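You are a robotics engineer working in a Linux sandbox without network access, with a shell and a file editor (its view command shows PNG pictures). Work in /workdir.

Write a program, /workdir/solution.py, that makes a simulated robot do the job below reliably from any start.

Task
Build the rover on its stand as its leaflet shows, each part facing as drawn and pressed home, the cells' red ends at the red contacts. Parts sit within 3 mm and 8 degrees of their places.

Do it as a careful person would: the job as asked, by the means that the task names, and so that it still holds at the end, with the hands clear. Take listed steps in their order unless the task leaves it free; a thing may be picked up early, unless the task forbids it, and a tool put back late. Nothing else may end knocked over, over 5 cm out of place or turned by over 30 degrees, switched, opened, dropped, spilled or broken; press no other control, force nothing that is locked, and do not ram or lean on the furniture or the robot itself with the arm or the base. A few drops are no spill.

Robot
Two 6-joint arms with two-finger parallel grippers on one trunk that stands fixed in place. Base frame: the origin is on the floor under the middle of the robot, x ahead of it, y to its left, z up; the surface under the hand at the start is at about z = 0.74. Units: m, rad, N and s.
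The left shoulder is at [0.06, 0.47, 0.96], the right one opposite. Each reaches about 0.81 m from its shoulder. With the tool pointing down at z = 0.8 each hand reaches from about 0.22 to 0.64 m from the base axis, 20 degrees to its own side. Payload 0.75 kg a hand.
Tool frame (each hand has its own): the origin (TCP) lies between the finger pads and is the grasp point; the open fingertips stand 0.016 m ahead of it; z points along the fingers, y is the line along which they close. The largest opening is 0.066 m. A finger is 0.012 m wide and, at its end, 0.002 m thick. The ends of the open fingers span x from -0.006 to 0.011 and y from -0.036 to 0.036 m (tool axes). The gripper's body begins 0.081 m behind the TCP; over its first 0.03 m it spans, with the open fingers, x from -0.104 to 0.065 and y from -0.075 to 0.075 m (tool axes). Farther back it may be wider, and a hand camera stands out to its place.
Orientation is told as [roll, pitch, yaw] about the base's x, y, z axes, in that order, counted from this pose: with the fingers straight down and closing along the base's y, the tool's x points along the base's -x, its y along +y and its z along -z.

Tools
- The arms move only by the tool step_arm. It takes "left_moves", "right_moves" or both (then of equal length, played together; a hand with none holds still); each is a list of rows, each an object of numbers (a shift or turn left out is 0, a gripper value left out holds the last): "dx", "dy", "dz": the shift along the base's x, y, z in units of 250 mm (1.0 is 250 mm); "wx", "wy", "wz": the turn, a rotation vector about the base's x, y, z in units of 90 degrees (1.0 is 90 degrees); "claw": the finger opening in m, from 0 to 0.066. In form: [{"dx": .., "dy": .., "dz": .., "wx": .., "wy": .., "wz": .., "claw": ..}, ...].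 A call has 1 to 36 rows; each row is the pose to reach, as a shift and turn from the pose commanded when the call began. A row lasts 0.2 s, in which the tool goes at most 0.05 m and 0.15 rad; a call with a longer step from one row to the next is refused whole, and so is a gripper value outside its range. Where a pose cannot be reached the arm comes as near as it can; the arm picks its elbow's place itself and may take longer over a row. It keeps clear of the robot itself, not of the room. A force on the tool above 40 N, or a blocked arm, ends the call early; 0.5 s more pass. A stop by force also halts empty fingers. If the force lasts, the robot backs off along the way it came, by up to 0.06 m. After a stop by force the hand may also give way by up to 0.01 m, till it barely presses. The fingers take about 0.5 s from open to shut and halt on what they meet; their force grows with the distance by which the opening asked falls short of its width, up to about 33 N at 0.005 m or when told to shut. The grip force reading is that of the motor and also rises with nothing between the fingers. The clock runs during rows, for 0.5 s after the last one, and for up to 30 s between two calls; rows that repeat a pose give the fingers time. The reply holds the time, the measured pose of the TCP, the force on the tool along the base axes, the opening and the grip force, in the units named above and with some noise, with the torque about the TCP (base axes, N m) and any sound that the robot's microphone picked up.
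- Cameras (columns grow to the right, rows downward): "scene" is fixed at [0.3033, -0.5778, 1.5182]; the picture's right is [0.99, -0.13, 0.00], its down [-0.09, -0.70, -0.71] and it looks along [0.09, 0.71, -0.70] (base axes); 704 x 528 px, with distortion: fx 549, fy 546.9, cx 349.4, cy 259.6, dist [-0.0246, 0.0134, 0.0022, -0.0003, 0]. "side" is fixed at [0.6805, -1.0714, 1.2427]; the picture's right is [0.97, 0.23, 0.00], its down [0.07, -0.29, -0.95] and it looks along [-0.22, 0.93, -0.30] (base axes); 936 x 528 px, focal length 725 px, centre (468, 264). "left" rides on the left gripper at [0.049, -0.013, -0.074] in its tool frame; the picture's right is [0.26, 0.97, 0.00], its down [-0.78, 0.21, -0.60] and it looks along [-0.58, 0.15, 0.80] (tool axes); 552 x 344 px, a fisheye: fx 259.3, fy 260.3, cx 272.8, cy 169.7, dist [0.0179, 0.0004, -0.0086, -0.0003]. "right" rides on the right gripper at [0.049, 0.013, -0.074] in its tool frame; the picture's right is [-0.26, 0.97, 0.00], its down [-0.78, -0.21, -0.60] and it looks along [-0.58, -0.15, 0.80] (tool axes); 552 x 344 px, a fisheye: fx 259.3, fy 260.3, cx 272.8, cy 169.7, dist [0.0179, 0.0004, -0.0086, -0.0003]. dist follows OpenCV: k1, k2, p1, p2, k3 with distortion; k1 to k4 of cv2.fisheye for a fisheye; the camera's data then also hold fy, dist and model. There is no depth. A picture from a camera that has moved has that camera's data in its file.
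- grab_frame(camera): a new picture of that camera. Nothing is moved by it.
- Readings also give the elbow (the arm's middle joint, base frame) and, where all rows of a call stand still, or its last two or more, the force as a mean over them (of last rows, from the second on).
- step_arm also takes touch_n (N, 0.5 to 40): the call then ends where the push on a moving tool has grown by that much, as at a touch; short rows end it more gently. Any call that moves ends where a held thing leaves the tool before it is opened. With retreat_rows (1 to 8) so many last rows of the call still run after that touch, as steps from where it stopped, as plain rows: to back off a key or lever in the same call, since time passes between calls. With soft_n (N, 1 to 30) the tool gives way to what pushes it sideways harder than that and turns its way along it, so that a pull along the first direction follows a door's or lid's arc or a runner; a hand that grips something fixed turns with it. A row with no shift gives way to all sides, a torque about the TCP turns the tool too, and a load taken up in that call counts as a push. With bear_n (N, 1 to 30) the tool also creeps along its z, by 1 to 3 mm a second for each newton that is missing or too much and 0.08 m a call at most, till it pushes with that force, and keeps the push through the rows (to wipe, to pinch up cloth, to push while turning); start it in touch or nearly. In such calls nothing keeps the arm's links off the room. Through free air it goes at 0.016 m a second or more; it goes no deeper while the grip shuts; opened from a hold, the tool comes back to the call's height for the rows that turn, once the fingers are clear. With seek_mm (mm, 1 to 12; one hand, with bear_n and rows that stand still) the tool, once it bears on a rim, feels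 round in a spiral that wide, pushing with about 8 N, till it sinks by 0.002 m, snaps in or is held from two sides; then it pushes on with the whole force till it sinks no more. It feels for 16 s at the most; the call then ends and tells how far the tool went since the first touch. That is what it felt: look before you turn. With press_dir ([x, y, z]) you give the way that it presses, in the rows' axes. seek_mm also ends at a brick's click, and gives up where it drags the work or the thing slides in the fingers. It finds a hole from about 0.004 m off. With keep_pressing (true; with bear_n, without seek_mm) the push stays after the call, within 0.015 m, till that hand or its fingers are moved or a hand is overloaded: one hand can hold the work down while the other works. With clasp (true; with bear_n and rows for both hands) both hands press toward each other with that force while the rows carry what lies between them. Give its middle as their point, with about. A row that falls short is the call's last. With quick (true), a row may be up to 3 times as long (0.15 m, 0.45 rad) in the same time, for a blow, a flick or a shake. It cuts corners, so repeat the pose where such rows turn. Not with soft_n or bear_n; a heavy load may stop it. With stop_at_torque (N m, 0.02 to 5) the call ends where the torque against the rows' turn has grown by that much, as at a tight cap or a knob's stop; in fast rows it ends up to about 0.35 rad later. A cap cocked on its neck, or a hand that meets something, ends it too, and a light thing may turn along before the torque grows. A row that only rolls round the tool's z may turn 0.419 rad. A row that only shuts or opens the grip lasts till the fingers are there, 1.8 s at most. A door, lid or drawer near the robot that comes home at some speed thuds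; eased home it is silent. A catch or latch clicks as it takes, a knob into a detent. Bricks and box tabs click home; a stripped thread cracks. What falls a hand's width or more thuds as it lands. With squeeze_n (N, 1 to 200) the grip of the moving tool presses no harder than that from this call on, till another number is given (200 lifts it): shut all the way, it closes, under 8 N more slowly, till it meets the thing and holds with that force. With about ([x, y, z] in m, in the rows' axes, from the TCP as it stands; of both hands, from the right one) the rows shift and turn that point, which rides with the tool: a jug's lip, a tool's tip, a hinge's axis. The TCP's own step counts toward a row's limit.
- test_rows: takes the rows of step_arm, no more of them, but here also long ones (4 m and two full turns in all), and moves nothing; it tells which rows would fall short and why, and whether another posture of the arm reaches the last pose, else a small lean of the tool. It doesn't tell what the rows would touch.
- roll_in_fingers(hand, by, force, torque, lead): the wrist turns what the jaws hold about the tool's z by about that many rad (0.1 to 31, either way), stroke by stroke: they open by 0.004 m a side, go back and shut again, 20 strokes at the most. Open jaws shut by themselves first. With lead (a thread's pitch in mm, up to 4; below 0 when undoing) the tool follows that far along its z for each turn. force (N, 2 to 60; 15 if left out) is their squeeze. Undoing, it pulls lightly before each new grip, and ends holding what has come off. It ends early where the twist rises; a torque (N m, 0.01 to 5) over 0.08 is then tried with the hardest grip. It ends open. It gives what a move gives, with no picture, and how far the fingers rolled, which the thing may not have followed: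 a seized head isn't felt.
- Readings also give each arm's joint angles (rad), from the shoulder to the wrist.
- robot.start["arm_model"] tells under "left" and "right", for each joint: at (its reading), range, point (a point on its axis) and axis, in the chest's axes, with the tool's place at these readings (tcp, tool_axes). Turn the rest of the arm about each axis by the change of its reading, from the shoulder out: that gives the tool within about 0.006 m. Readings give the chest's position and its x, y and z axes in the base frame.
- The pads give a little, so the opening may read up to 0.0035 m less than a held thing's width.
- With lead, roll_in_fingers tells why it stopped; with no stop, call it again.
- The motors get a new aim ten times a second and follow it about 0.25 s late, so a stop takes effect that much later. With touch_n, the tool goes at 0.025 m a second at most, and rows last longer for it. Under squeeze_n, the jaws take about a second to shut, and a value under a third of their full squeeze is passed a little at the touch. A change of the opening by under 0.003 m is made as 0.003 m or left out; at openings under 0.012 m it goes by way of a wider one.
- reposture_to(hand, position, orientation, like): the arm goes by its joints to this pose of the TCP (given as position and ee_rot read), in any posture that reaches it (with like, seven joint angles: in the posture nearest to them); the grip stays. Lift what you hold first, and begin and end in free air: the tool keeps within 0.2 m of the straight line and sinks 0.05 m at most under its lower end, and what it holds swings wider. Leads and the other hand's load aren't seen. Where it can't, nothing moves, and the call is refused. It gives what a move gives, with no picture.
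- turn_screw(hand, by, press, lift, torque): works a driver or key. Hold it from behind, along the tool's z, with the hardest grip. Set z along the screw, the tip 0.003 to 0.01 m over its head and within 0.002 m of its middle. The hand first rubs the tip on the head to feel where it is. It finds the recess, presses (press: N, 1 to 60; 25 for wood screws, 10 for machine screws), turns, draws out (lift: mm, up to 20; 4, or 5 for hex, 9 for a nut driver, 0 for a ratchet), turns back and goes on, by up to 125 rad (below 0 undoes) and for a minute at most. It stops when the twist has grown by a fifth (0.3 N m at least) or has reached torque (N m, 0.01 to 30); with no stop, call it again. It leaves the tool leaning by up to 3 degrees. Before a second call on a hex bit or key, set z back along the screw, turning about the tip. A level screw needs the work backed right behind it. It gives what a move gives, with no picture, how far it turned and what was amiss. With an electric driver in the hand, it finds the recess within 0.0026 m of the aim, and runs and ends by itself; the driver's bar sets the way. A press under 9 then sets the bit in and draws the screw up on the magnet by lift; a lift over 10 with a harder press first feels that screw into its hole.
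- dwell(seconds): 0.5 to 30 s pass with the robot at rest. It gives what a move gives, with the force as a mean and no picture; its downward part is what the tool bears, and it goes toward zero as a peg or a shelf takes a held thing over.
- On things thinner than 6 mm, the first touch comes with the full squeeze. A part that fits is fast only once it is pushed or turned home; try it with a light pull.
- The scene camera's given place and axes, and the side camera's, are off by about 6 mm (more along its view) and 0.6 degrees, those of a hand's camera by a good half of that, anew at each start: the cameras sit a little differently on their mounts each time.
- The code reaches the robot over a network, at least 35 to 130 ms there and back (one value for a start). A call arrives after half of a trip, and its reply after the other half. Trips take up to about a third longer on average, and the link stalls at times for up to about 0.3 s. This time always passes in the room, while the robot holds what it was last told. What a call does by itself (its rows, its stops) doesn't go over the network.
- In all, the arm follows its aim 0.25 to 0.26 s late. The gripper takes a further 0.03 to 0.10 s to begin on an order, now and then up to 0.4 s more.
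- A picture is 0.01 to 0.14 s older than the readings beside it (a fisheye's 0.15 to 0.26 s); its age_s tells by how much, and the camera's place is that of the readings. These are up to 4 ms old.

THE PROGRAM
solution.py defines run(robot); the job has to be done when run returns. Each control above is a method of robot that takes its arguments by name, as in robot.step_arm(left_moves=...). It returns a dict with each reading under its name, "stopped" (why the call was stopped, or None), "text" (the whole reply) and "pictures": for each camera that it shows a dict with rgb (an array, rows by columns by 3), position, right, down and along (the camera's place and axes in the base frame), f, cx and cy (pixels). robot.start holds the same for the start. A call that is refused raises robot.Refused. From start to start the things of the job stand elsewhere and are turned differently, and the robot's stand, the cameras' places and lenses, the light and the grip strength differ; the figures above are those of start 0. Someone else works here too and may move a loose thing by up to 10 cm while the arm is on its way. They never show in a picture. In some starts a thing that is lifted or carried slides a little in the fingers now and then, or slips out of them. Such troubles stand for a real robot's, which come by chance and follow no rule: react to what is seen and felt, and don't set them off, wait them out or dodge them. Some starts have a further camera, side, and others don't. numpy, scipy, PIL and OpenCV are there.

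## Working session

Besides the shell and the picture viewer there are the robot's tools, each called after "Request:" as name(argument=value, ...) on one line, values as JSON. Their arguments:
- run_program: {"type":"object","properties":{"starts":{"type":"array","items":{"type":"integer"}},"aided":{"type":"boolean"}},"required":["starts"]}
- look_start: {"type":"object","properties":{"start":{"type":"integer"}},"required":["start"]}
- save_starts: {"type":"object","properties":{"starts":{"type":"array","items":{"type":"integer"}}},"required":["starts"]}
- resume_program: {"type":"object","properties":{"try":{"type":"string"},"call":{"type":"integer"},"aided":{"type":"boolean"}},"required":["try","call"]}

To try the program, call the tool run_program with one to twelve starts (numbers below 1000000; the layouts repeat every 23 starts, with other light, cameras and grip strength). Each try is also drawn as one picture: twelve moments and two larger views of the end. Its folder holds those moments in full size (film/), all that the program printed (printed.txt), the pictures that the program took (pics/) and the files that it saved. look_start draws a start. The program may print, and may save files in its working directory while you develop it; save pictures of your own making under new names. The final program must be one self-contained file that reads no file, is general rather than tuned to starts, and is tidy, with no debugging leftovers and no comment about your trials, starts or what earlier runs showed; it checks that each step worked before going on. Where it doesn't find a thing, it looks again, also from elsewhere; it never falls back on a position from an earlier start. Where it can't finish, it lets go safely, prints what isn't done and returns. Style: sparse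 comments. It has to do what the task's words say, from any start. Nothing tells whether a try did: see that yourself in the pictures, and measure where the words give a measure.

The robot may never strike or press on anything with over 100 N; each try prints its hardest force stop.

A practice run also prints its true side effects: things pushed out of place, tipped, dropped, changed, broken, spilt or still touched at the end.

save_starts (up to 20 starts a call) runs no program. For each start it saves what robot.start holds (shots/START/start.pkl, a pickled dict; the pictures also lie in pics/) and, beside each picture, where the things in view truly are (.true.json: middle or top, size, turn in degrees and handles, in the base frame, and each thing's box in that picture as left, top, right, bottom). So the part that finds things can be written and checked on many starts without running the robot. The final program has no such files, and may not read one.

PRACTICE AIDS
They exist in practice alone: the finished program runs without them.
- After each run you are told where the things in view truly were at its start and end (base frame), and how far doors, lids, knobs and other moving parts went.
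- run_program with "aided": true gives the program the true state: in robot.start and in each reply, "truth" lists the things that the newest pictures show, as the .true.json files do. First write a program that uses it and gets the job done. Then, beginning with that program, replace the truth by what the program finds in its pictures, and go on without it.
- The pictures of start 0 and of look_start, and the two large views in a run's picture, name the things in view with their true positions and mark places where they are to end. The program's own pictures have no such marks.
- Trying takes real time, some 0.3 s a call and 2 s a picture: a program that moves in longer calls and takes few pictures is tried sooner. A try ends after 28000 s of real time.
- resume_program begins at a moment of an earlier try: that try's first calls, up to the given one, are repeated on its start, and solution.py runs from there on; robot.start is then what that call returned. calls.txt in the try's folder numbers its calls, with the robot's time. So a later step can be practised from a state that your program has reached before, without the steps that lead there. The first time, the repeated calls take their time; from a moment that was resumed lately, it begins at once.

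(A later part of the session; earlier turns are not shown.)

Request:
run_program(starts=[241,242,243,244,245,246,247,248,249])

```text
start 241: the program ran to its end; ended at 1636 s after 985 calls; force stops 0; side effects: none; picture: runs/040_start241/film.png
truly, at the start (base frame, m): rover wheel middle [0.555, 0.289, 0.771], turned 0.0 degrees; rover wheel middle [0.555, 0.243, 0.771], turned 0.0 degrees; rover wheel middle [0.555, 0.197, 0.771], turned 0.0 degrees; rover wheel middle [0.555, 0.151, 0.771], turned 0.0 degrees; rover cell middle [0.347, 0.14, 0.753], turned -90.0 degrees; rover cell middle [0.387, 0.14, 0.753], turned -90.0 degrees; rover computer middle [0.464, 0.189, 0.748], turned 113.0 degrees; rover heat sink middle [0.513, 0.088, 0.748], turned -96.0 degrees; motor board middle [0.45, 0.075, 0.752], turned 76.0 degrees; rover fuse middle [0.592, -0.358, 0.746], turned 80.0 degrees; rover lamp middle [0.628, -0.203, 0.752], turned 160.0 degrees; rover lamp middle [0.405, -0.13, 0.752], turned -153.0 degrees; laser scanner middle [0.354, -0.125, 0.758], turned -71.0 degrees; camera mast middle [0.438, -0.443, 0.749], turned -146.0 degrees; range sensor middle [0.386, -0.192, 0.747], turned -165.0 degrees; rover bumper middle [0.321, -0.326, 0.75], turned 18.0 degrees
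truly, at the end (base frame, m): rover wheel middle [0.417, 0.037, 0.78], turned 0.0 degrees; rover wheel middle [0.521, 0.037, 0.78], turned 0.0 degrees; rover wheel middle [0.418, -0.077, 0.78], turned 0.0 degrees; rover wheel middle [0.522, -0.077, 0.78], turned -180.0 degrees; rover cell middle [0.453, -0.02, 0.805], turned -91.0 degrees; rover cell middle [0.487, -0.02, 0.805], turned -90.0 degrees; rover computer middle [0.47, -0.02, 0.829], turned -90.0 degrees; rover heat sink middle [0.476, -0.02, 0.832], turned -179.0 degrees; motor board middle [0.443, -0.02, 0.833], turned -90.0 degrees; rover fuse middle [0.527, -0.049, 0.806], turned -88.0 degrees; rover lamp middle [0.404, 0.011, 0.808], turned 124.0 degrees; rover lamp middle [0.404, -0.051, 0.808], turned 178.0 degrees; laser scanner middle [0.55, -0.02, 0.823], turned 41.0 degrees; camera mast middle [0.402, -0.02, 0.847], turned -89.0 degrees; range sensor middle [0.375, -0.021, 0.814], turned -90.0 degrees; rover bumper middle [0.358, -0.021, 0.806], turned 91.0 degrees

start 242: the program ran to its end; ended at 1736 s after 1045 calls; force stops 0; side effects: none; picture: runs/040_start242/film.png
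truly, at the start (base frame, m): rover wheel middle [0.555, 0.439, 0.771], turned 0.0 degrees; rover wheel middle [0.555, 0.393, 0.771], turned 0.0 degrees; rover wheel middle [0.555, 0.347, 0.771], turned 0.0 degrees; rover wheel middle [0.555, 0.301, 0.771], turned 0.0 degrees; rover cell middle [0.347, 0.29, 0.753], turned -90.0 degrees; rover cell middle [0.387, 0.29, 0.753], turned -90.0 degrees; rover computer middle [0.412, 0.49, 0.748], turned 168.0 degrees; rover heat sink middle [0.294, 0.213, 0.748], turned 133.0 degrees; motor board middle [0.422, 0.03, 0.752], turned 77.0 degrees; rover fuse middle [0.451, 0.014, 0.744], turned -147.0 degrees; rover lamp middle [0.406, -0.115, 0.752], turned -122.0 degrees; rover lamp middle [0.685, -0.132, 0.752], turned -85.0 degrees; laser scanner middle [0.312, -0.143, 0.758], turned -178.0 degrees; camera mast middle [0.336, -0.048, 0.749], turned -50.0 degrees; range sensor middle [0.598, -0.023, 0.75], turned 29.0 degrees; rover bumper middle [0.321, 0.058, 0.75], turned -16.0 degrees
truly, at the end (base frame, m): rover wheel middle [0.418, 0.187, 0.78], turned 0.0 degrees; rover wheel middle [0.522, 0.187, 0.78], turned -180.0 degrees; rover wheel middle [0.419, 0.073, 0.78], turned 0.0 degrees; rover wheel middle [0.523, 0.073, 0.78], turned 0.0 degrees; rover cell middle [0.453, 0.13, 0.805], turned -90.0 degrees; rover cell middle [0.487, 0.13, 0.805], turned -90.0 degrees; rover computer middle [0.47, 0.13, 0.829], turned -90.0 degrees; rover heat sink middle [0.476, 0.13, 0.832], turned -90.0 degrees; motor board middle [0.443, 0.13, 0.833], turned -90.0 degrees; rover fuse middle [0.528, 0.102, 0.806], turned -90.0 degrees; rover lamp middle [0.405, 0.099, 0.808], turned 140.0 degrees; rover lamp middle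 [0.404, 0.161, 0.808], turned -27.0 degrees; laser scanner middle [0.55, 0.13, 0.823], turned 168.0 degrees; camera mast middle [0.403, 0.13, 0.847], turned -90.0 degrees; range sensor middle [0.375, 0.13, 0.814], turned -90.0 degrees; rover bumper middle [0.358, 0.13, 0.806], turned 91.0 degrees

start 243: the program ran to its end; ended at 1795 s after 1038 calls; force stops 0; side effects: none; picture: runs/040_start243/film.png
truly, at the start (base frame, m): rover wheel middle [0.555, 0.339, 0.771], turned 0.0 degrees; rover wheel middle [0.555, 0.293, 0.771], turned 0.0 degrees; rover wheel middle [0.555, 0.247, 0.771], turned 0.0 degrees; rover wheel middle [0.555, 0.201, 0.771], turned 0.0 degrees; rover cell middle [0.347, 0.19, 0.753], turned -90.0 degrees; rover cell middle [0.387, 0.19, 0.753], turned -90.0 degrees; rover computer middle [0.552, 0.418, 0.748], turned -154.0 degrees; rover heat sink middle [0.458, 0.236, 0.748], turned 124.0 degrees; motor board middle [0.438, -0.308, 0.749], turned 177.0 degrees; rover fuse middle [0.31, 0.03, 0.743], turned 148.0 degrees; rover lamp middle [0.663, -0.207, 0.752], turned -27.0 degrees; rover lamp middle [0.487, -0.328, 0.752], turned -123.0 degrees; laser scanner middle [0.331, -0.309, 0.758], turned 1.0 degrees; camera mast middle [0.633, 0.057, 0.749], turned -101.0 degrees; range sensor middle [0.589, -0.218, 0.75], turned 16.0 degrees; rover bumper middle [0.519, -0.092, 0.746], turned -76.0 degrees
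truly, at the end (base frame, m): rover wheel middle [0.418, 0.087, 0.78], turned 0.0 degrees; rover wheel middle [0.522, 0.087, 0.78], turned 0.0 degrees; rover wheel middle [0.418, -0.027, 0.78], turned -180.0 degrees; rover wheel middle [0.522, -0.027, 0.78], turned -180.0 degrees; rover cell middle [0.453, 0.03, 0.805], turned -90.0 degrees; rover cell middle [0.487, 0.03, 0.806], turned -90.0 degrees; rover computer middle [0.47, 0.03, 0.829], turned -89.0 degrees; rover heat sink middle [0.476, 0.03, 0.832], turned -180.0 degrees; motor board middle [0.443, 0.03, 0.833], turned -90.0 degrees; rover fuse middle [0.527, 0.001, 0.806], turned -91.0 degrees; rover lamp middle [0.404, -0.001, 0.808], turned 24.0 degrees; rover lamp middle [0.404, 0.061, 0.808], turned -155.0 degrees; laser scanner middle [0.55, 0.03, 0.823], turned -75.0 degrees; camera mast middle [0.402, 0.029, 0.847], turned -88.0 degrees; range sensor middle [0.375, 0.03, 0.814], turned -90.0 degrees; rover bumper middle [0.358, 0.029, 0.806], turned 91.0 degrees

start 244: the program ran to its end; ended at 1953 s after 1116 calls; force stops 0; side effects: none; picture: runs/040_start244/film.png
truly, at the start (base frame, m): rover wheel middle [0.555, 0.289, 0.771], turned 0.0 degrees; rover wheel middle [0.555, 0.243, 0.771], turned 0.0 degrees; rover wheel middle [0.555, 0.197, 0.771], turned 0.0 degrees; rover wheel middle [0.555, 0.151, 0.771], turned 0.0 degrees; rover cell middle [0.347, 0.14, 0.753], turned -90.0 degrees; rover cell middle [0.387, 0.14, 0.753], turned -90.0 degrees; rover computer middle [0.338, 0.261, 0.755], turned 63.0 degrees; rover heat sink middle [0.312, -0.036, 0.748], turned -52.0 degrees; motor board middle [0.406, -0.096, 0.752], turned -95.0 degrees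; rover fuse middle [0.653, -0.138, 0.743], turned 78.0 degrees; rover lamp middle [0.629, -0.063, 0.752], turned 11.0 degrees; rover lamp middle [0.28, -0.156, 0.752], turned -115.0 degrees; laser scanner middle [0.341, -0.325, 0.758], turned 122.0 degrees; camera mast middle [0.436, -0.365, 0.751], turned -73.0 degrees; range sensor middle [0.493, -0.14, 0.747], turned 76.0 degrees; rover bumper middle [0.495, -0.239, 0.753], turned 34.0 degrees
truly, at the end (base frame, m): rover wheel middle [0.418, 0.037, 0.78], turned 0.0 degrees; rover wheel middle [0.522, 0.037, 0.78], turned 0.0 degrees; rover wheel middle [0.419, -0.077, 0.78], turned -180.0 degrees; rover wheel middle [0.523, -0.077, 0.78], turned -180.0 degrees; rover cell middle [0.453, -0.02, 0.805], turned -90.0 degrees; rover cell middle [0.487, -0.02, 0.805], turned -91.0 degrees; rover computer middle [0.47, -0.02, 0.829], turned -90.0 degrees; rover heat sink middle [0.476, -0.02, 0.832], turned -90.0 degrees; motor board middle [0.443, -0.02, 0.833], turned -90.0 degrees; rover fuse middle [0.528, -0.049, 0.806], turned -88.0 degrees; rover lamp middle [0.404, 0.011, 0.808], turned -44.0 degrees; rover lamp middle [0.405, -0.051, 0.808], turned 75.0 degrees; laser scanner middle [0.55, -0.02, 0.823], turned 45.0 degrees; camera mast middle [0.403, -0.02, 0.847], turned -91.0 degrees; range sensor middle [0.375, -0.02, 0.814], turned -90.0 degrees; rover bumper middle [0.358, -0.021, 0.806], turned 90.0 degrees

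start 245: the program ran to its end; ended at 1431 s after 896 calls; force stops 0; side effects: none; picture: runs/040_start245/film.png
truly, at the start (base frame, m): rover wheel middle [0.555, 0.389, 0.771], turned 0.0 degrees; rover wheel middle [0.555, 0.343, 0.771], turned 0.0 degrees; rover wheel middle [0.555, 0.297, 0.771], turned 0.0 degrees; rover wheel middle [0.555, 0.251, 0.771], turned 0.0 degrees; rover cell middle [0.347, 0.24, 0.753], turned -90.0 degrees; rover cell middle [0.386, 0.24, 0.753], turned -89.0 degrees; rover computer middle [0.377, 0.389, 0.756], turned 62.0 degrees; rover heat sink middle [0.627, 0.374, 0.748], turned -41.0 degrees; motor board middle [0.447, 0.216, 0.752], turned -31.0 degrees; rover fuse middle [0.397, -0.247, 0.743], turned -97.0 degrees; rover lamp middle [0.624, -0.088, 0.752], turned 114.0 degrees; rover lamp middle [0.666, -0.274, 0.752], turned -86.0 degrees; laser scanner middle [0.566, 0.181, 0.758], turned -156.0 degrees; camera mast middle [0.622, -0.182, 0.749], turned 7.0 degrees; range sensor middle [0.631, 0.142, 0.747], turned -108.0 degrees; rover bumper middle [0.342, -0.031, 0.75], turned -78.0 degrees
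truly, at the end (base frame, m): rover wheel middle [0.418, 0.137, 0.78], turned 0.0 degrees; rover wheel middle [0.522, 0.137, 0.78], turned 0.0 degrees; rover wheel middle [0.419, 0.023, 0.78], turned -180.0 degrees; rover wheel middle [0.523, 0.023, 0.78], turned -180.0 degrees; rover cell middle [0.453, 0.08, 0.805], turned -90.0 degrees; rover cell middle [0.487, 0.08, 0.805], turned -90.0 degrees; rover computer middle [0.47, 0.08, 0.829], turned -89.0 degrees; rover heat sink middle [0.476, 0.08, 0.832], turned 0.0 degrees; motor board middle [0.443, 0.08, 0.833], turned -89.0 degrees; rover fuse middle [0.528, 0.052, 0.806], turned -90.0 degrees; rover lamp middle [0.405, 0.049, 0.808], turned 169.0 degrees; rover lamp middle [0.404, 0.111, 0.808], turned -83.0 degrees; laser scanner middle [0.55, 0.08, 0.823], turned -93.0 degrees; camera mast middle [0.403, 0.08, 0.847], turned -90.0 degrees; range sensor middle [0.375, 0.079, 0.814], turned -90.0 degrees; rover bumper middle [0.358, 0.079, 0.806], turned -89.0 degrees

start 246: the program ran to its end; ended at 1625 s after 1031 calls; force stops 0; side effects: none; picture: runs/040_start246/film.png
truly, at the start (base frame, m): rover wheel middle [0.555, 0.289, 0.771], turned 0.0 degrees; rover wheel middle [0.555, 0.243, 0.771], turned 0.0 degrees; rover wheel middle [0.555, 0.197, 0.771], turned 0.0 degrees; rover wheel middle [0.555, 0.151, 0.771], turned 0.0 degrees; rover cell middle [0.347, 0.14, 0.753], turned -90.0 degrees; rover cell middle [0.387, 0.14, 0.753], turned -90.0 degrees; rover computer middle [0.453, 0.278, 0.754], turned 97.0 degrees; rover heat sink middle [0.468, -0.093, 0.748], turned -118.0 degrees; motor board middle [0.298, -0.332, 0.752], turned -161.0 degrees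; rover fuse middle [0.646, -0.411, 0.743], turned 5.0 degrees; rover lamp middle [0.624, -0.254, 0.752], turned 45.0 degrees; rover lamp middle [0.536, -0.235, 0.752], turned -169.0 degrees; laser scanner middle [0.691, -0.318, 0.758], turned 24.0 degrees; camera mast middle [0.384, -0.341, 0.749], turned 170.0 degrees; range sensor middle [0.629, -0.158, 0.747], turned -103.0 degrees; rover bumper middle [0.298, -0.016, 0.75], turned -93.0 degrees
truly, at the end (base frame, m): rover wheel middle [0.418, 0.037, 0.78], turned 0.0 degrees; rover wheel middle [0.522, 0.037, 0.78], turned 0.0 degrees; rover wheel middle [0.418, -0.077, 0.78], turned 0.0 degrees; rover wheel middle [0.522, -0.077, 0.78], turned -180.0 degrees; rover cell middle [0.453, -0.02, 0.805], turned -90.0 degrees; rover cell middle [0.487, -0.02, 0.805], turned -90.0 degrees; rover computer middle [0.47, -0.02, 0.829], turned -90.0 degrees; rover heat sink middle [0.476, -0.02, 0.832], turned -179.0 degrees; motor board middle [0.443, -0.02, 0.833], turned -90.0 degrees; rover fuse middle [0.527, -0.049, 0.806], turned -89.0 degrees; rover lamp middle [0.404, 0.011, 0.808], turned 92.0 degrees; rover lamp middle [0.404, -0.051, 0.808], turned -115.0 degrees; laser scanner middle [0.55, -0.02, 0.823], turned 71.0 degrees; camera mast middle [0.403, -0.02, 0.847], turned -90.0 degrees; range sensor middle [0.375, -0.02, 0.814], turned -90.0 degrees; rover bumper middle [0.358, -0.021, 0.806], turned -89.0 degrees

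start 247: the program ran to its end; ended at 1785 s after 1090 calls; force stops 0; side effects: none; picture: runs/040_start247/film.png
truly, at the start (base frame, m): rover wheel middle [0.555, 0.339, 0.771], turned 0.0 degrees; rover wheel middle [0.555, 0.293, 0.771], turned 0.0 degrees; rover wheel middle [0.555, 0.247, 0.771], turned 0.0 degrees; rover wheel middle [0.555, 0.201, 0.771], turned 0.0 degrees; rover cell middle [0.347, 0.19, 0.753], turned -90.0 degrees; rover cell middle [0.387, 0.19, 0.753], turned -90.0 degrees; rover computer middle [0.458, 0.395, 0.748], turned 39.0 degrees; rover heat sink middle [0.388, 0.105, 0.748], turned 128.0 degrees; motor board middle [0.741, -0.23, 0.752], turned 127.0 degrees; rover fuse middle [0.594, 0.123, 0.743], turned 38.0 degrees; rover lamp middle [0.519, -0.236, 0.752], turned 123.0 degrees; rover lamp middle [0.394, -0.076, 0.752], turned 45.0 degrees; laser scanner middle [0.544, -0.139, 0.762], turned -22.0 degrees; camera mast middle [0.37, -0.185, 0.756], turned 109.0 degrees; range sensor middle [0.661, -0.27, 0.747], turned -50.0 degrees; rover bumper middle [0.291, -0.026, 0.75], turned 118.0 degrees
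truly, at the end (base frame, m): rover wheel middle [0.418, 0.087, 0.78], turned 0.0 degrees; rover wheel middle [0.522, 0.087, 0.78], turned 0.0 degrees; rover wheel middle [0.419, -0.027, 0.78], turned 0.0 degrees; rover wheel middle [0.523, -0.027, 0.78], turned -180.0 degrees; rover cell middle [0.453, 0.03, 0.805], turned -90.0 degrees; rover cell middle [0.487, 0.03, 0.805], turned -90.0 degrees; rover computer middle [0.47, 0.03, 0.829], turned -90.0 degrees; rover heat sink middle [0.476, 0.03, 0.832], turned 90.0 degrees; motor board middle [0.443, 0.03, 0.833], turned -90.0 degrees; rover fuse middle [0.526, -0.002, 0.81], turned -86.0 degrees; rover lamp middle [0.404, 0.061, 0.808], turned -118.0 degrees; rover lamp middle [0.405, -0.001, 0.808], turned -79.0 degrees; laser scanner middle [0.55, 0.03, 0.823], turned 32.0 degrees; camera mast middle [0.403, 0.03, 0.847], turned -92.0 degrees; range sensor middle [0.375, 0.03, 0.814], turned -91.0 degrees; rover bumper middle [0.358, 0.03, 0.806], turned -90.0 degrees

start 248: the program ran to its end; ended at 1708 s after 1028 calls; force stops 0; side effects: none; picture: runs/040_start248/film.png
truly, at the start (base frame, m): rover wheel middle [0.555, 0.339, 0.771], turned 0.0 degrees; rover wheel middle [0.555, 0.293, 0.771], turned 0.0 degrees; rover wheel middle [0.555, 0.247, 0.771], turned 0.0 degrees; rover wheel middle [0.555, 0.201, 0.771], turned 0.0 degrees; rover cell middle [0.347, 0.19, 0.753], turned -90.0 degrees; rover cell middle [0.387, 0.19, 0.753], turned -90.0 degrees; rover computer middle [0.693, 0.384, 0.748], turned 131.0 degrees; rover heat sink middle [0.505, 0.383, 0.748], turned -12.0 degrees; motor board middle [0.603, 0.08, 0.752], turned -93.0 degrees; rover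 fuse middle [0.509, -0.275, 0.743], turned -157.0 degrees; rover lamp middle [0.329, -0.101, 0.752], turned 165.0 degrees; rover lamp middle [0.428, -0.177, 0.752], turned 30.0 degrees; laser scanner middle [0.499, -0.068, 0.758], turned 60.0 degrees; camera mast middle [0.617, -0.075, 0.751], turned -88.0 degrees; range sensor middle [0.434, -0.353, 0.747], turned 38.0 degrees; rover bumper middle [0.328, 0.099, 0.75], turned -13.0 degrees
truly, at the end (base frame, m): rover wheel middle [0.417, 0.087, 0.78], turned 0.0 degrees; rover wheel middle [0.521, 0.087, 0.78], turned 0.0 degrees; rover wheel middle [0.418, -0.027, 0.78], turned -180.0 degrees; rover wheel middle [0.522, -0.027, 0.78], turned 0.0 degrees; rover cell middle [0.453, 0.03, 0.805], turned -90.0 degrees; rover cell middle [0.487, 0.03, 0.805], turned -90.0 degrees; rover computer middle [0.47, 0.03, 0.829], turned -90.0 degrees; rover heat sink middle [0.476, 0.03, 0.832], turned 0.0 degrees; motor board middle [0.443, 0.03, 0.833], turned -90.0 degrees; rover fuse middle [0.527, 0.001, 0.806], turned -90.0 degrees; rover lamp middle [0.404, -0.001, 0.808], turned 40.0 degrees; rover lamp middle [0.404, 0.061, 0.808], turned -95.0 degrees; laser scanner middle [0.55, 0.03, 0.823], turned 10.0 degrees; camera mast middle [0.402, 0.03, 0.847], turned -90.0 degrees; range sensor middle [0.375, 0.03, 0.814], turned -90.0 degrees; rover bumper middle [0.358, 0.03, 0.806], turned -89.0 degrees

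start 249: the program ran to its end; ended at 2499 s after 1536 calls; force stops 0; side effects: none; picture: runs/040_start249/film.png
truly, at the start (base frame, m): rover wheel middle [0.555, 0.389, 0.771], turned 0.0 degrees; rover wheel middle [0.555, 0.343, 0.771], turned 0.0 degrees; rover wheel middle [0.555, 0.297, 0.771], turned 0.0 degrees; rover wheel middle [0.555, 0.251, 0.771], turned 0.0 degrees; rover cell middle [0.347, 0.24, 0.753], turned -90.0 degrees; rover cell middle [0.387, 0.24, 0.753], turned -90.0 degrees; rover computer middle [0.399, 0.46, 0.748], turned 90.0 degrees; rover heat sink middle [0.543, 0.191, 0.748], turned 171.0 degrees; motor board middle [0.359, -0.061, 0.752], turned -59.0 degrees; rover fuse middle [0.647, 0.152, 0.743], turned 135.0 degrees; rover lamp middle [0.406, -0.108, 0.752], turned 93.0 degrees; rover lamp middle [0.633, -0.106, 0.752], turned 178.0 degrees; laser scanner middle [0.31, -0.016, 0.758], turned 109.0 degrees; camera mast middle [0.596, 0.062, 0.751], turned 125.0 degrees; range sensor middle [0.548, -0.306, 0.747], turned 38.0 degrees; rover bumper middle [0.68, -0.233, 0.75], turned 28.0 degrees
truly, at the end (base frame, m): rover wheel middle [0.419, 0.137, 0.78], turned 0.0 degrees; rover wheel middle [0.523, 0.137, 0.78], turned 180.0 degrees; rover wheel middle [0.418, 0.023, 0.78], turned 0.0 degrees; rover wheel middle [0.522, 0.023, 0.78], turned 0.0 degrees; rover cell middle [0.453, 0.08, 0.805], turned -90.0 degrees; rover cell middle [0.487, 0.08, 0.805], turned -91.0 degrees; rover computer middle [0.47, 0.08, 0.829], turned -90.0 degrees; rover heat sink middle [0.476, 0.08, 0.832], turned -180.0 degrees; motor board middle [0.443, 0.079, 0.833], turned -90.0 degrees; rover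 fuse middle [0.527, 0.051, 0.806], turned -89.0 degrees; rover lamp middle [0.404, 0.049, 0.808], turned 50.0 degrees; rover lamp middle [0.404, 0.111, 0.808], turned -179.0 degrees; laser scanner middle [0.55, 0.08, 0.823], turned 53.0 degrees; camera mast middle [0.403, 0.08, 0.847], turned -89.0 degrees; range sensor middle [0.375, 0.08, 0.814], turned -90.0 degrees; rover bumper middle [0.358, 0.08, 0.806], turned -89.0 degrees
```

```bash
cd /workdir; wc -c runs/040*/printed.txt; cat runs/040_start247/printed.txt; ls runs/040_start247 runs/040_start247/pics | head -30; head -c 1500 runs/040_start247/calls.txt; cat tmp/sheet.py; cat tmp/m238.py | head -60
```

```text
0 runs/040_start241/printed.txt
0 runs/040_start242/printed.txt
0 runs/040_start243/printed.txt
0 runs/040_start244/printed.txt
0 runs/040_start245/printed.txt
0 runs/040_start246/printed.txt
0 runs/040_start247/printed.txt
0 runs/040_start248/printed.txt
0 runs/040_start249/printed.txt
0 total
runs/040_start247:
calls.txt
film
film.png
pics
printed.txt
solution.py

runs/040_start247/pics:
000_left.json
000_left.png
000_right.json
000_right.png
000_scene.json
000_scene.png
000_side.json
000_side.png
003_scene.json
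003_scene.png
005_left.json
005_left.png
008_left.json
008_left.png
010_left.json
010_left.png
013_left.json
013_left.png
017_right.json
017_right.png
020_right.json
1 1.8 s step_arm
2 5.0 s step_arm
3 5.0 s grab_frame
4 8.7 s step_arm
5 8.8 s grab_frame
6 11.6 s step_arm
7 11.6 s grab_frame
8 16.3 s step_arm
9 16.3 s grab_frame
10 18.6 s step_arm
11 18.6 s grab_frame
12 23.8 s step_arm
13 27.0 s step_arm
14 27.1 s grab_frame
15 29.7 s step_arm
16 29.8 s grab_frame
17 34.2 s step_arm
18 34.3 s grab_frame
19 36.9 s step_arm
20 37.0 s grab_frame
21 42.6 s step_arm
22 47.3 s step_arm
23 47.4 s grab_frame
24 49.6 s step_arm
25 49.7 s grab_frame
26 52.8 s step_arm
27 52.8 s grab_frame
28 55.0 s step_arm
29 55.0 s grab_frame
30 57.9 s step_arm
31 58.0 s grab_frame
32 62.6 s step_arm
33 64.6 s step_arm
34 64.6 s grab_frame
35 67.0 s step_arm
36 67.1 s grab_frame
37 69.2 s step_arm
38 69.3 s grab_frame
39 73.2 s step_arm
40 73.2 s grab_frame
41 102.4 s step_arm
42 102.5 s grab_frame
43 106.1 s step_arm
44 106.1 s grab_frame
45 110.0 s step_arm
46 110.1 s grab_frame
47 111.6 s step_arm
48 112.6 s step_arm
49 113.6 s step_arm
50 114.5 s step_arm
51 115.5 s step_arm
52 116.5 s step_arm
53 117.5 s step_arm
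54 118.4 s step_arm
55 119.8 s step_arm
56 121.6 s step_arm
57 121.7 s grab_frame
58 125.3 s step_arm
59 125.3 s grab_frame
60 127.2 s step_arm
61 131.5 s step_arm
62 131.7 s grab_frame
63 132.1 s grab_frame
64 133.8 s step_arm
65 134.8 s step_arm
66 135.8 s step_arm
67 136.7 s step_arm
68 137.7 s step_arm
69 138.7 s step_arm
70 139.7 s step_arm
71 140.6 s step_arm
72 141.6 s step_arm
73 142.6 s step_arm
74 143.5 s step_arm
75 144.5 s step_arm
76 1import sys,glob,cv2,numpy as np,os
run,a,b=sys.argv[1],int(sys.argv[2]),int(sys.argv[3])
fs=sorted(glob.glob(f'/workdir/runs/{run}/pics/*.png'))
print(len(fs),[os.path.basename(f)[:-4] for f in fs])
ims=[]
for f in fs[a:b]:
    im=cv2.imread(f); im=(255*(im/255.)**.75).astype(np.uint8); im=cv2.resize(im,(414,258),interpolation=cv2.INTER_AREA)
    cv2.putText(im,os.path.basename(f)[:-4],(3,16),0,.55,(0,0,0),3);cv2.putText(im,os.path.basename(f)[:-4],(3,16),0,.55,(0,255,255),1); ims.append(im)
while len(ims)%4: ims.append(ims[0]*0)
cv2.imwrite(sys.argv[4],np.vstack([np.hstack(ims[i:i+4]) for i in range(0,len(ims),4)]))
import sys; sys.path.insert(0,'/workdir')
from V import *
def load(run,n):
    f=glob.glob(f'/workdir/runs/{run}/pics/{n:03d}_*.json')[0]; d=json.load(open(f)); d['rgb']=cv2.imread(f[:-4]+'png')[...,::-1].copy(); return Picture(d)
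def station_view(run,n,c,extra=[]):
    p=load(run,n); T=pose(-c)@p.T
    q=p.posed(T,[(BENCH,pose())]); score=supporter(CHASSIS,[Clues(q,CHASSIS.middle,200)])
    Ts=np.array([nudged(pose(),s) for s in RANDOM.normal(size=(1500,6))*[14,14,14,.05,.05,.05]]); Ts=Ts[np.argsort(-score(Ts,16))[:8]]
    A=anneal(score,Ts,CHASSIS.middle,(10,8,6,4,3,2,2,1),(4,3,3,2,2,1.5,1,1),40)[0][0]; T=inv(A)@T
    for _ in range(2):
        q=p.posed(T,STATION+extra+[(CHASSIS,pose())]); A,_,(o,)=fit_edges(CHASSIS,pose(),[(q,STATION+extra)],belief(10,5),(8,5,3,2),None,3); T=inv(A)@T
    print(n,'w',o.weights.sum().round(),o.weights.mean().round(2),T[:3,3]); return p.posed(T,STATION+extra+[(CHASSIS,pose())])
if __name__=='__main__':
    run='039_start238'; c=centre(238); cells=[(KINDS['cell'].shape,s.T) for s in SEATS[:2]]; part=Part('fuse'); seat=SEATS[2]
    P={n:station_view(run,n,c,cells) for n in (193,215,221,242,247,250,252,254,256)}
    ims=[]
    for group in ((247,250,252,254,256),(250,252),(250,252,254),(215,),(242,)):
        T,s=Finder.match(part,shifted(seat.T,5*EZ),[P[n] for n in group],4,5)
        print(group,'%.2f'%s,ang(between(seat.T,T)))
        if len(group)==5: T5=T
    for n in P: ims+=[around(P[n],part.shape,T5 if n>245 else shifted(seat.T,7*EZ),300,pad=2.2,text=str(n),draw=d) for d in (False,True)]
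    sheet(ims,6)
```

View /workdir/runs/040_start247/film.png

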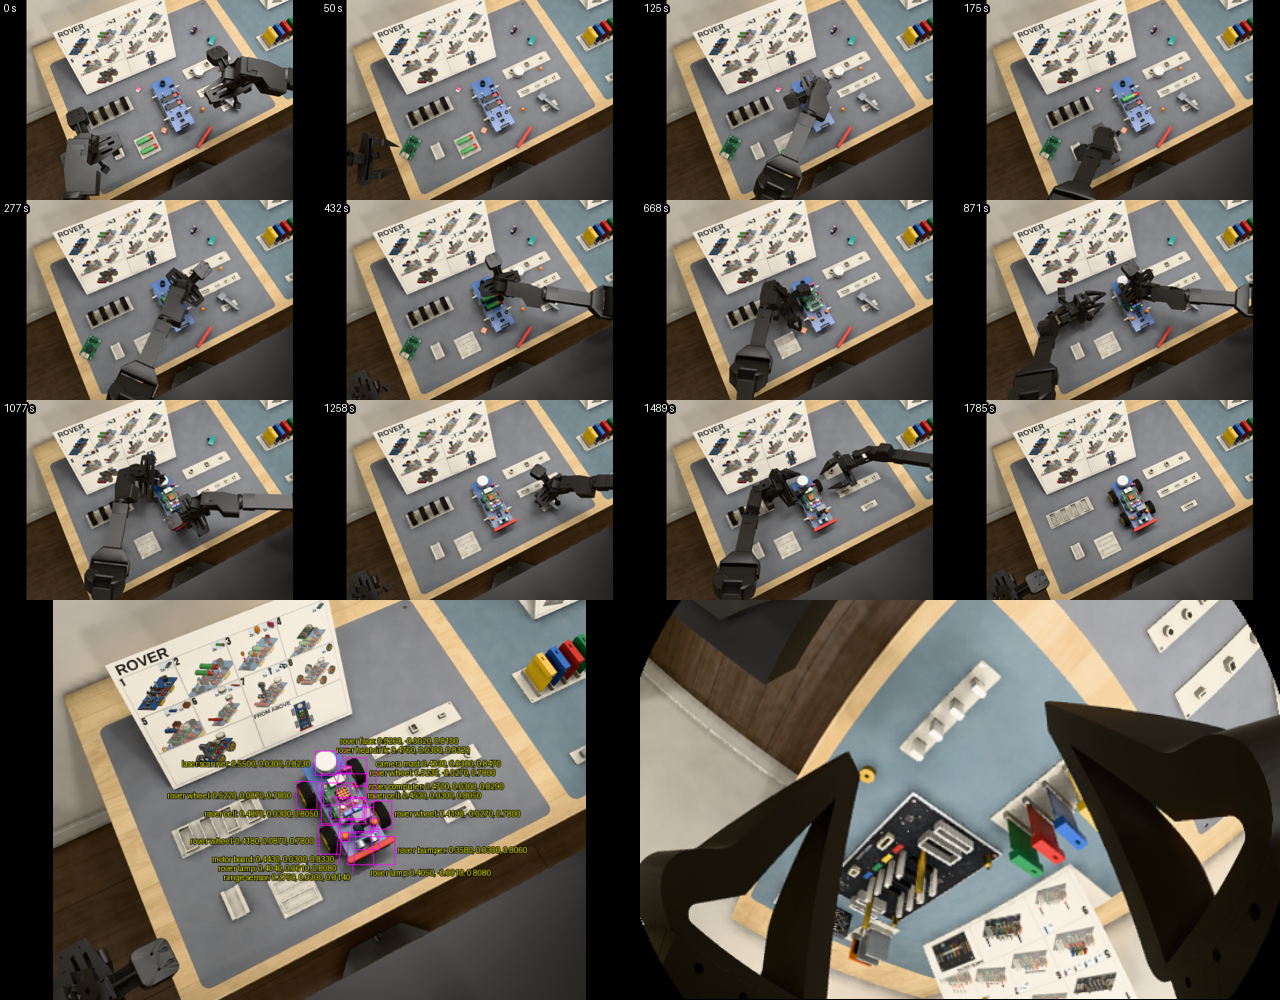

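```bash
cd /workdir; cat src/e_arm.py
```

```text
# ---------------------------------------------------------------- arms

# Per joint: rad per N m of weight and of push, and the lag that friction causes without a load.
SAG = np.array([0, 2.6, 2.4, 10, 7, 15]) / 1000
GIVE = np.array([14, 3.4, 2.7, 11, 7, 20]) / 1000
PLAY = np.array([1.2, 3.5, 3, 2.3, 3.3, 2.5]) / 1000
BIG = np.array([False, True, True, False, False, False])
LEAST_BEND, MOST_LAG = 0.4, 0.12
PEDESTAL = np.array([170.0, 830.0])


def gravity_torque(chain, q):
    upper, fore, _, R, elbow, wrist = chain.links(q)
    J, tcp, torque = chain.jacobian(q), wrist + R[:, 2] * HAND_LENGTH, np.zeros(6)
    for mass, at, joints in ((0.8, chain.shoulder + upper @ (20, 0, 206), 2), (0.75, elbow + fore[:, 2] * 190, 3),
                             (0.12, wrist + R[:, 2] * 45, 5), (0.6, tcp + R @ (-24, 0, -90), 6)):
        weight = -9.81e-3 * mass * EZ
        torque[:joints] += (np.r_[weight, np.cross(at - tcp, weight)] @ J)[:joints]
    return torque


class Calibration:
    """Where the fingers truly are at given joint readings, learnt from pictures of the chassis."""

    LOCAL = np.array([0.04, 0.06, 0.06, 0.15, 0.15, 0.2]) * DEG
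    SPAN = np.array([0.25, 0.25, 0.3, 0.5, 0.5, 0.7])
    PROBES = RANDOM.uniform((-0.4, 0.6, 0.45, -1.3, 0.5, -3), (1.2, 1.2, 1.3, 1.3, 1.9, 3), (50, 6))

    def __init__(self, chain):
        self.chain, self.offsets, self.drift, self.sightings = chain, np.zeros(6), np.zeros((16, 3)), []

    def features(self, q):
        """The nudges that each source of error, at its usual size, gives the tool."""
        q = q + self.offsets
        upper, fore, _, R, _, wrist = self.chain.links(q)
        J, torque, nothing = self.chain.jacobian(q), gravity_torque(self.chain, q), np.zeros((3, 2))
        reach = wrist + R[:, 2] * HAND_LENGTH - self.chain.shoulder
        return np.hstack([
            J * np.array([1, 1.5, 2, 3, 3, 3]) * DEG,
            np.r_[np.diag([12.0, 12, 3]), np.zeros((3, 3))],
            np.array([np.r_[np.cross(e, reach), e] for e in (EX, EY)]).T * 0.3 * DEG,
            np.r_[np.c_[upper[:, 2], fore[:, 2]], nothing] * 2,
            np.r_[R, np.zeros((3, 3))] * 2,
            np.r_[nothing, R[:, :2]] * 0.5 * DEG,
            (J * torque)[:, 1:] * np.array([0.2, 0.5, 2, 2, 5]) * DEG,
            (J * np.tanh(torque / (1, 1, 1, 0.05, 0.05, 0.01)))[:, 3:] * 0.5 * DEG]), J * self.LOCAL

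    def kinship(self, a, b):
        return np.exp(-0.5 * (((a[:, None] - b) / self.SPAN) ** 2).sum(2)).repeat(6, 0).repeat(6, 1)

    def add(self, q, T, info):
        self.sightings = self.sightings[:12] + self.sightings[12:][-70:] + [(q, T, info)]
        self.qs = np.array([q for q, _, _ in self.sightings])
        for again in (True, False):
            F, local = (np.vstack(x) for x in zip(*map(self.features, self.qs)))
            covariance = F @ F.T + local @ local.T * self.kinship(self.qs, self.qs)
            errors = []
            for k, (q, T, info) in enumerate(self.sightings):
                rows = slice(6 * k, 6 * k + 6)
                covariance[rows, rows] += (np.linalg.inv(info + belief(50, 20)) + np.linalg.inv(belief(0.2, 0.08))
                                           + 0.3 * local[rows] @ local[rows].T)
                angles = q + self.offsets
                errors.append(between(self.chain.forward(angles), T) + self.chain.jacobian(angles) @ self.offsets)
            self.F, self.local, self.inverse = F, local, np.linalg.inv(covariance)
            self.weights = self.inverse @ np.concatenate(errors)
            if again:
                self.offsets = (F.T @ self.weights)[:6] * np.array([1, 1.5, 2, 3, 3, 3]) * DEG
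        Ts = np.array([self.predict(q)[0] for q in self.PROBES])
        wrists = (self.chain.forward(self.PROBES + self.offsets) - Ts)[:, :3] @ (0, 0, -HAND_LENGTH, 1)
        self.drift = np.linalg.lstsq(Ts.reshape(-1, 16), wrists, rcond=None)[0]

    def rough(self, Ts):
        """The chain's joint angles for many tool poses, and the distance from shoulder to wrist."""
        return self.chain.solve(poses(Ts[..., :3, 3] + Ts.reshape(*Ts.shape[:-2], 16) @ self.drift, Ts[..., :3, :3]))

    def predict(self, q):
        """The tool's pose and its covariance."""
        T, (F, local) = self.chain.forward(q + self.offsets), self.features(q)
        covariance = F @ F.T + 1.3 * local @ local.T
        if not self.sightings:
            return T, covariance
        shared = F @ self.F.T + local @ self.local.T * self.kinship(q[None], self.qs)
        step = shared @ self.weights - self.chain.jacobian(q + self.offsets) @ self.offsets
        return nudged(T, step), covariance - shared @ self.inverse @ shared.T


class Trouble(Exception):
    """A step didn't work."""


class Link:
    """The robot, its latest readings and the count of parts heard to snap home."""

    def __init__(self, robot):
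        self.robot, self.reply, self.snaps = robot, robot.start, 0

    def listen(self, reply):
        sounds = "".join(line for line in reply.get("text", "").splitlines() if line.startswith("heard"))
        self.snaps += ("snap" in sounds) - ("pop" in sounds)
        return reply

    def step(self, **arguments):
        try:
            self.reply = self.listen(self.robot.step_arm(**arguments))
        except self.robot.Refused as refusal:
            raise Trouble(f"a move was refused ({refusal})") from refusal
        return self.reply

    def picture(self, camera):
        return Picture(self.listen(self.robot.grab_frame(camera=camera))["pictures"][camera])


class Arm:
    """q is the joint readings, aim the joint angles last commanded, tool the fingers' true pose."""

    def __init__(self, link, name):
        self.link, self.name, self.side = link, name, -1 if name == "left" else 1
        start = link.reply
        shoulder = start["chest position"] + np.array(start["arm_model"][name]["point"][1]) @ np.array(start["chest axes"])
        self.motors = Chain(self.side, shoulder * 1000)
        self.mount = nominal_mount(self.side)
        self.aim, self.idle, self.drag = self.q - self.sag(self.q), self.force, self.torques
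        self.grey, self.load, self.shunned = None, None, []
        self.home = self.motors.solve(pose((300, -480 * self.side, 1010), TOOL_DOWN))[0]
        self.set_origin(pose())

    def set_origin(self, T):
        self.chain = Chain(self.side, apply(inv(T), self.motors.shoulder), -rotvec(T)[2])
        self.calibration = Calibration(self.chain)

    def reading(self, name):
        return np.array(self.link.reply[f"{self.name}_{name}"])

    @property
    def q(self):
        R = Rotation.from_euler("xyz", self.reading("ee_rot")).as_matrix() @ TOOL_DOWN
        return self.motors.solve(pose(self.reading("position") * 1000, R))[0]

    @property
    def gap(self):
        return float(self.reading("finger_gap")) * 1000

    @property
    def force(self):
        return self.reading("ft_force")

    @property
    def torques(self):
        """What the motors give beyond the arm's weight."""
        J = self.motors.jacobian(self.q)
        return -(self.force @ J[:3] / 1000 + self.reading("torque") @ J[3:])

    @property
    def tool(self):
        return self.calibration.predict(self.q)[0]

    @property
    def lag(self):
        return self.aim + self.sag(self.q) - self.q

    def sag(self, q):
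        return SAG * gravity_torque(self.motors, q)

    def play(self, q):
        return PLAY + 0.58 * BIG * np.abs(self.sag(q))

    def tare(self):
        """Takes the present readings for friction alone."""
        self.idle, self.drag = self.force, self.torques

    def push(self, way):
        return (self.idle - self.force) @ way

    def jacobian(self, q, point):
        q = q + self.calibration.offsets
        return lever(self.chain.forward(q)[:3, :3] @ point) @ self.chain.jacobian(q)

    def turns(self, q, step, point, free=PLAY > 0):
        """Changes of the free joints that come nearest to nudging a point of the tool, with the elbow kept bent."""
        weights, change = np.array([1, 1, 1, 30, 30, 30.0]), np.zeros(6)
        J = weights[:, None] * self.jacobian(q, point)
        change[free] = np.linalg.lstsq(J[:, free], weights * step, rcond=None)[0]
        if change[2] < min(LEAST_BEND - q[2], 0):
            change, free = np.eye(6)[2] * min(LEAST_BEND - q[2], 0), free & (np.arange(6) != 2)
            change[free] = np.linalg.lstsq(J[:, free], weights * step - J @ change, rcond=None)[0]
        return change

    def joints(self, T):
        """Joint readings for a tool pose; at the end of its reach the tool leans instead."""
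        q = self.calibration.rough(T)[0] - self.calibration.offsets
        q += max(LEAST_BEND - q[2], 0) * np.array([0, -0.5, 1, 0, 0, 0])
        for _ in range(4):
            change = self.turns(q, between(self.calibration.predict(q)[0] @ pose(PAD), T @ pose(PAD)), PAD)
            q += change * min(1, 0.1 / (np.abs(change).max() + 1e-9))
        return q

    def reaches(self, T):
        q = self.joints(T)
        return apart(self.calibration.predict(q)[0], T)[1] < 2 * DEG and within_range(q)

    def pedestal_room(self, q):
        """Room between the hand and the robot's own stand, as the robot reckons it."""
        Ts, (centres, radii, _) = self.motors.forward(q), hand_spheres(self.side)
        outside = centres[radii > 20] @ np.swapaxes(Ts[..., :3:2, :3], -1, -2) + Ts[..., None, :3:2, 3] - PEDESTAL
        return (length(outside.clip(0)) - radii[radii > 20]).min(-1)

    def strain(self, Ts):
        """Rough joint readings for many tool poses, and how awkward each is; inf where out of reach."""
        true, reach = self.calibration.rough(Ts)
        q = true - self.calibration.offsets
        room = np.minimum(q - JOINT_RANGE[:, 0], JOINT_RANGE[:, 1] - q)
        room[..., 2] = np.minimum(room[..., 2], np.minimum(q[..., 2], true[..., 2]) - 0.46)
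        room[..., 3] -= 0.5
        room[..., 4] = np.minimum(room[..., 4], q[..., 4] - 0.2)
        cost = np.maximum(1 - room / (0.2, 0.1, 0.4, 0.6, 0.3, 0.3), 0) ** 2 @ (1, 1, 2, 1, 1, 1)
        ok = (room.min(-1) > 0.04) & (reach > 280)
        ok[ok] = self.pedestal_room(q[ok]) > 18
        return q, np.where(ok, cost, np.inf)

    def limb(self, q):
        """Spheres along the forearm."""
        *_, elbow, wrist = self.chain.links(q + self.calibration.offsets)
        return elbow[..., None, :] + (wrist - elbow)[..., None, :] * np.linspace(0, 0.8, 5)[:, None], np.full(5, 50.0)

    # ------------------------------------------------------------ free moves

    def send(self, aims, claw=None, **options):
        """Commands joint angles row by row; False if that was cut short."""
        fine = []
        for a, b in zip([self.aim, *aims], aims):
            pieces = int(max(np.array(apart(*self.motors.forward([a, b]))) / (47, 0.143))) + 1
            fine += list(np.linspace(a, b, pieces + 1)[1:])
        while fine:
            count = 20 if len(fine) > 22 else len(fine)
            start, rows = self.motors.forward(self.aim), []
            for aim in self.motors.forward(fine[:count]):
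                step = between(start, aim) / (250, 250, 250, np.pi / 2, np.pi / 2, np.pi / 2)
                rows.append(dict(zip(("dx", "dy", "dz", "wx", "wy", "wz"), step.tolist())))
                if claw is not None:
                    rows[-1]["claw"] = float(np.clip(claw, 0, 66)) / 1000
            reply = self.link.step(**{f"{self.name}_moves": rows}, **options)
            if reply["stopped"] or "out of reach" in reply["text"]:
                self.aim = self.q
                return False
            self.aim, fine = fine[count - 1], fine[count:]
        return True

    def grip(self, claw, squeeze=200):
        self.send([self.aim] * 3, claw, squeeze_n=squeeze)

    def spaced(self, path, pace):
        """Joint angles for the rows along a path, eased at both ends."""
        fine = np.vstack([np.linspace(a, b, int(np.abs(b - a).max() / 0.02) + 2) for a, b in zip(path, path[1:])])
        Ts = self.motors.forward(fine)
        turn = np.linalg.norm(np.diff(Ts[:, :3, :3], axis=0), axis=(1, 2)) / np.sqrt(2)
        shift = np.linalg.norm(np.diff(Ts[:, :3, 3], axis=0), axis=1)
        rows = np.max([shift / 45, turn / 0.14, np.abs(np.diff(fine, axis=0)).max(1) / 0.2], 0)
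        way = np.r_[0, np.cumsum(rows / pace + 1e-9)]
        n = int(np.ceil(way[-1] + (1 if way[-1] > 1 else 0)))
        strides = np.r_[0.5, np.ones(n - 2), 0.5] if n > 1 else np.ones(1)
        marks = np.cumsum(strides) / strides.sum() * way[-1]
        return np.stack([np.interp(marks, way, column) for column in fine.T], 1)

    def follow(self, path, pace=1.0, claw=None):
        """Runs through joint waypoints, allowing for sag and friction; False if that was cut short."""
        begin = anchor = self.q
        aims, sense = [], np.clip(self.lag / self.play(begin), -1, 1)
        for q in self.spaced([begin, *path], pace):
            moved = np.abs(q - anchor) > 0.001
            sense, anchor = np.where(moved, np.sign(q - anchor), sense), np.where(moved, q, anchor)
            aims.append(q - self.sag(q) + sense * self.play(q))
        if not self.send(aims + aims[-1:], claw):
            return False
        # A lag that friction can't explain means that the command isn't where it was thought to be.
        play, lag = self.play(self.q), self.lag
        likely = lag - 0.3 * (lag - sense * play) * (sense * (self.q - begin) > 0.05)
        self.aim = self.aim + np.clip(likely, -play - 0.006, play + 0.006) - lag
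        self.tare()
        return True

    def glide(self, T, pace=0.5, claw=None):
        """Goes to a tool pose in a straight line."""
        now = self.tool
        step = between(now, T)
        count = int(np.linalg.norm(step[:3]) / 20) + 1
        return self.follow([self.joints(nudged(now, step * k / count)) for k in range(1, count + 1)], pace, claw)

    # ------------------------------------------------------------ fine moves

    def shift(self, step, point):
        """Nudges a point of the tool; the big joints stick when they turn back, so they are spared small turns."""
        q, lag = self.q, self.lag
        change = self.turns(q, step, point)
        change = self.turns(q, step, point, ~(BIG & (change * lag < 0) & (np.abs(change) < 0.004)))
        change *= min(1, 0.03 / (np.abs(change).max() + 1e-9))
        sense = np.sign(change) * (np.abs(change) > 0.001)
        return self.inch(change + sense * np.maximum(0.7 * self.play(q) - sense * lag, 0))

    def inch(self, *changes):
        """Changes the aim; False after a stop, unless that was only for the lag which a firm push brings."""
        if self.send([self.aim + change for change in changes + changes[-1:]]):
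            return True
        reason = self.link.reply["stopped"] or ""
        self.send([self.q - self.sag(self.q)] * 2)
        return "blocked" in reason

    def creep(self, T, point, way, short=0.0):
        """Steers a point of the tool along a way to its place at pose T, or to a touch; gives the distance left.

        Where it would get within the distance short of that place while off its line, it first corrects that."""
        before, stride, waited = np.inf, 0, 0
        for _ in range(40):
            error = between(self.tool @ pose(point), T @ pose(point))
            left = error[:3] @ way
            aside = error[:3] - left * way
            stalled = before - left < 0.35 * stride and stride > 1
            if 1.2 < before - left < np.inf and left > short + 1:
                self.tare()
            dbg_step(self, left, aside, error[3:], way)
            if left < 0.5 or self.push(way) > (3.5 if stalled else 10) or length(self.force - self.idle) > 22:
                break
            stride = min(left, np.clip(left - short - 1, 2, 4))
            if left - stride < short < left - 0.3 and length(aside) > 0.7 and waited < 4:
                stride, waited = 0.3, waited + 1
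            before = left
            if not self.shift(np.r_[(0.8 if left > short - 1.5 else 0.3) * aside + stride * way, 0.6 * error[3:]], point):
                break
        return left

    def bear(self, force, point, way, rub=0.0, aside=0.0):
        """Sets the motors to push along a way, and a little aside; a force of the size rub circles round that push."""
        J, across = self.jacobian(self.q, point)[:3] / 1000, swing(EZ, way)[:, :2].T
        push, relief, lag = force * way + aside, across @ J[:, 0] @ across, self.lag[0]
        # The base joint counts as blocked beyond a certain lag, so a hard push leans to where it needs less of that joint.
        excess = push @ J[:, 0] - np.clip(push @ J[:, 0], -MOST_LAG / GIVE[0], MOST_LAG / GIVE[0])
        push -= unit(relief) * np.clip(excess / length(relief), -0.3 * force, 0.3 * force)
        change = GIVE * (push @ J + (force > 0) * BIG * self.drag - self.torques)
        angles = np.arange(12 if rub else 0) * 40 * DEG + RANDOM.uniform(0, 7)
        rubbing = GIVE * (rub * np.c_[np.cos(angles), np.sin(angles)] @ across @ J)
        changes = np.vstack([0.65 * change, change, change + rubbing, change])
        changes[:, 0] = np.clip(changes[:, 0], -MOST_LAG - lag, MOST_LAG - lag)
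        return self.inch(*changes)

    def ease(self, point, way):
        for _ in range(3):
            if self.push(way) < 2.5:
                break
            self.bear(0, point, way)
```

```bash
cd /workdir; ls runs/040_start247/pics/*.png | sed 's/.*\///;s/.png//' | head -150 | tr '\n' ' '; echo; awk '$1>=130 && $1<=330 {printf "%s:%s%s ", $1,$2,($4=="grab_frame"?"P":"")}' runs/040_start247/calls.txt; python tmp/sheet.py 040_start247 36 76 tmp/a.png >/dev/null
```

```text
000_left 000_right 000_scene 000_side 003_scene 005_left 008_left 010_left 013_left 017_right 020_right 022_right 025_right 029_left 032_left 034_left 037_left 039_left 043_right 045_right 048_right 050_scene 053_left 055_left 058_left 070_left 073_left 076_right 077_left 098_left 1001_left 1003_left 1005_left 1007_scene 1009_right 1011_right 1015_right 1027_right 1030_right 1034_left 1035_right 103_left 1055_right 1061_left 1063_left 1066_left 106_left 1077_left 1079_left 1083_right 1084_left 108_left 1104_left 1109_left 1111_left 1115_left 1125_left 1127_left 1130_right 1131_left 1149_left 119_left 122_left 125_right 126_left 144_left 149_left 152_left 154_left 158_left 160_left 162_left 166_left 182_left 188_left 190_right 204_right 208_right 211_left 225_left 227_left 237_left 239_left 241_left 259_left 263_left 266_right 284_right 288_right 291_left 292_right 308_right 312_right 314_right 318_right 329_right 332_right 336_left 337_right 353_right 358_right 360_right 362_right 372_right 375_right 379_left 380_right 402_right 407_left 409_left 411_left 421_left 424_left 428_right 429_left 446_left 450_left 453_left 455_left 467_left 469_left 472_right 473_left 485_left 489_right 491_right 494_right 506_right 509_right 511_left 527_left 530_left 533_right 534_left 545_left 549_right 552_right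 554_right 566_right 568_right 571_left 572_right 591_left 592_right 595_right 598_right 600_right 603_left 624_left 626_left 
130:230.5P 131:235.6 132:237.2 133:237.2P 134:238.9 135:238.9P 136:243.7 137:243.8P 138:249.4 139:251.6 140:251.6P 141:253.3 142:254.3 143:255.3 144:256.2 145:257.2 146:258.2 147:259.2 148:260.1 149:261.1 150:262.1 151:263.0 152:264.0 153:265.4 154:267.2 155:267.2P 156:272.7 157:277.2 158:281.8 159:283.2 160:283.3P 161:286.6 162:286.7P 163:288.6 164:289.5 165:290.5 166:291.5 167:292.4 168:293.4 169:294.4 170:295.8 171:297.1 172:298.9 173:300.3 174:304.9 175:304.9P 176:312.6 177:314.3 178:314.4P 179:319.4 180:320.8 181:320.8P 182:322.7 183:323.6 184:324.7 185:325.7 186:326.6 187:327.6 188:328.6 189:329.9 190:331.1 191:332.9 192:334.4 193:338.4 194:338.5P 195:345.9 196:346.0P 197:347.6 198:348.6 199:349.5 200:350.5 201:351.5 202:352.9 203:354.7 204:356.2 205:356.3P 206:359.1 207:359.2P 208:364.7 209:364.7P 210:366.5 211:367.5 212:368.4 213:369.4 214:370.4 215:371.4 216:372.3 217:373.3 218:374.3 219:375.2 220:376.2 221:377.2 222:378.1 223:379.1 224:381.1 225:382.9 226:383.0P 227:388.6 228:392.5 229:392.6P 230:397.5 231:400.7 232:400.7P 233:402.6 234:403.5 235:404.5 236:405.5 237:406.4 238:407.4 239:408.4 240:409.3 241:410.3 242:411.3 243:412.2 244:413.6 245:415.0 246:417.4 247:418.8 248:423.2 249:423.2P 250:428.5 251:432.1 252:432.1P 253:434.1 254:438.0 255:438.1P 256:438.6P 257:440.2 258:441.3 259:442.2 260:443.2 261:444.2 262:445.1 263:446.1 264:447.5 265:448.9 266:450.2 267:451.6 268:453.0 269:454.3 270:456.4 271:456.4P 272:459.9 273:463.9 274:467.2 275:467.2P 276:470.7 277:470.8P 278:476.9 279:481.0 280:481.1P 281:482.9 282:483.9 283:484.8 284:485.8 285:486.8 286:487.8 287:488.8 288:489.7 289:491.3 290:493.1 291:493.1P 292:500.9 293:503.7 294:503.7P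 295:505.6 296:509.9 297:510.0P 298:510.5P 299:512.1 300:513.1 301:514.1 302:515.0 303:516.0 304:517.0 305:518.0 306:518.9 307:519.9 308:521.3 309:522.6 310:524.0 311:525.4 312:526.8 313:528.6 314:528.7P 315:532.7 316:536.3 317:539.4 318:539.4P 319:542.8 320:542.8P 321:545.3 322:545.3P 323:546.9 324:547.8 325:548.8 326:549.8 327:550.8 328:551.7 329:552.7 330:554.1 
```

```bash
cd /workdir; sed -i "s|fs=sorted(glob.glob(f'/workdir/runs/{run}/pics/\*.png'))|fs=sorted(glob.glob(f'/workdir/runs/{run}/pics/*.png'),key=lambda f:int(os.path.basename(f).split('_')[0]))|" tmp/sheet.py; python tmp/sheet.py 040_start247 38 66 tmp/a.png > /dev/null
```

```text
(no output)
```

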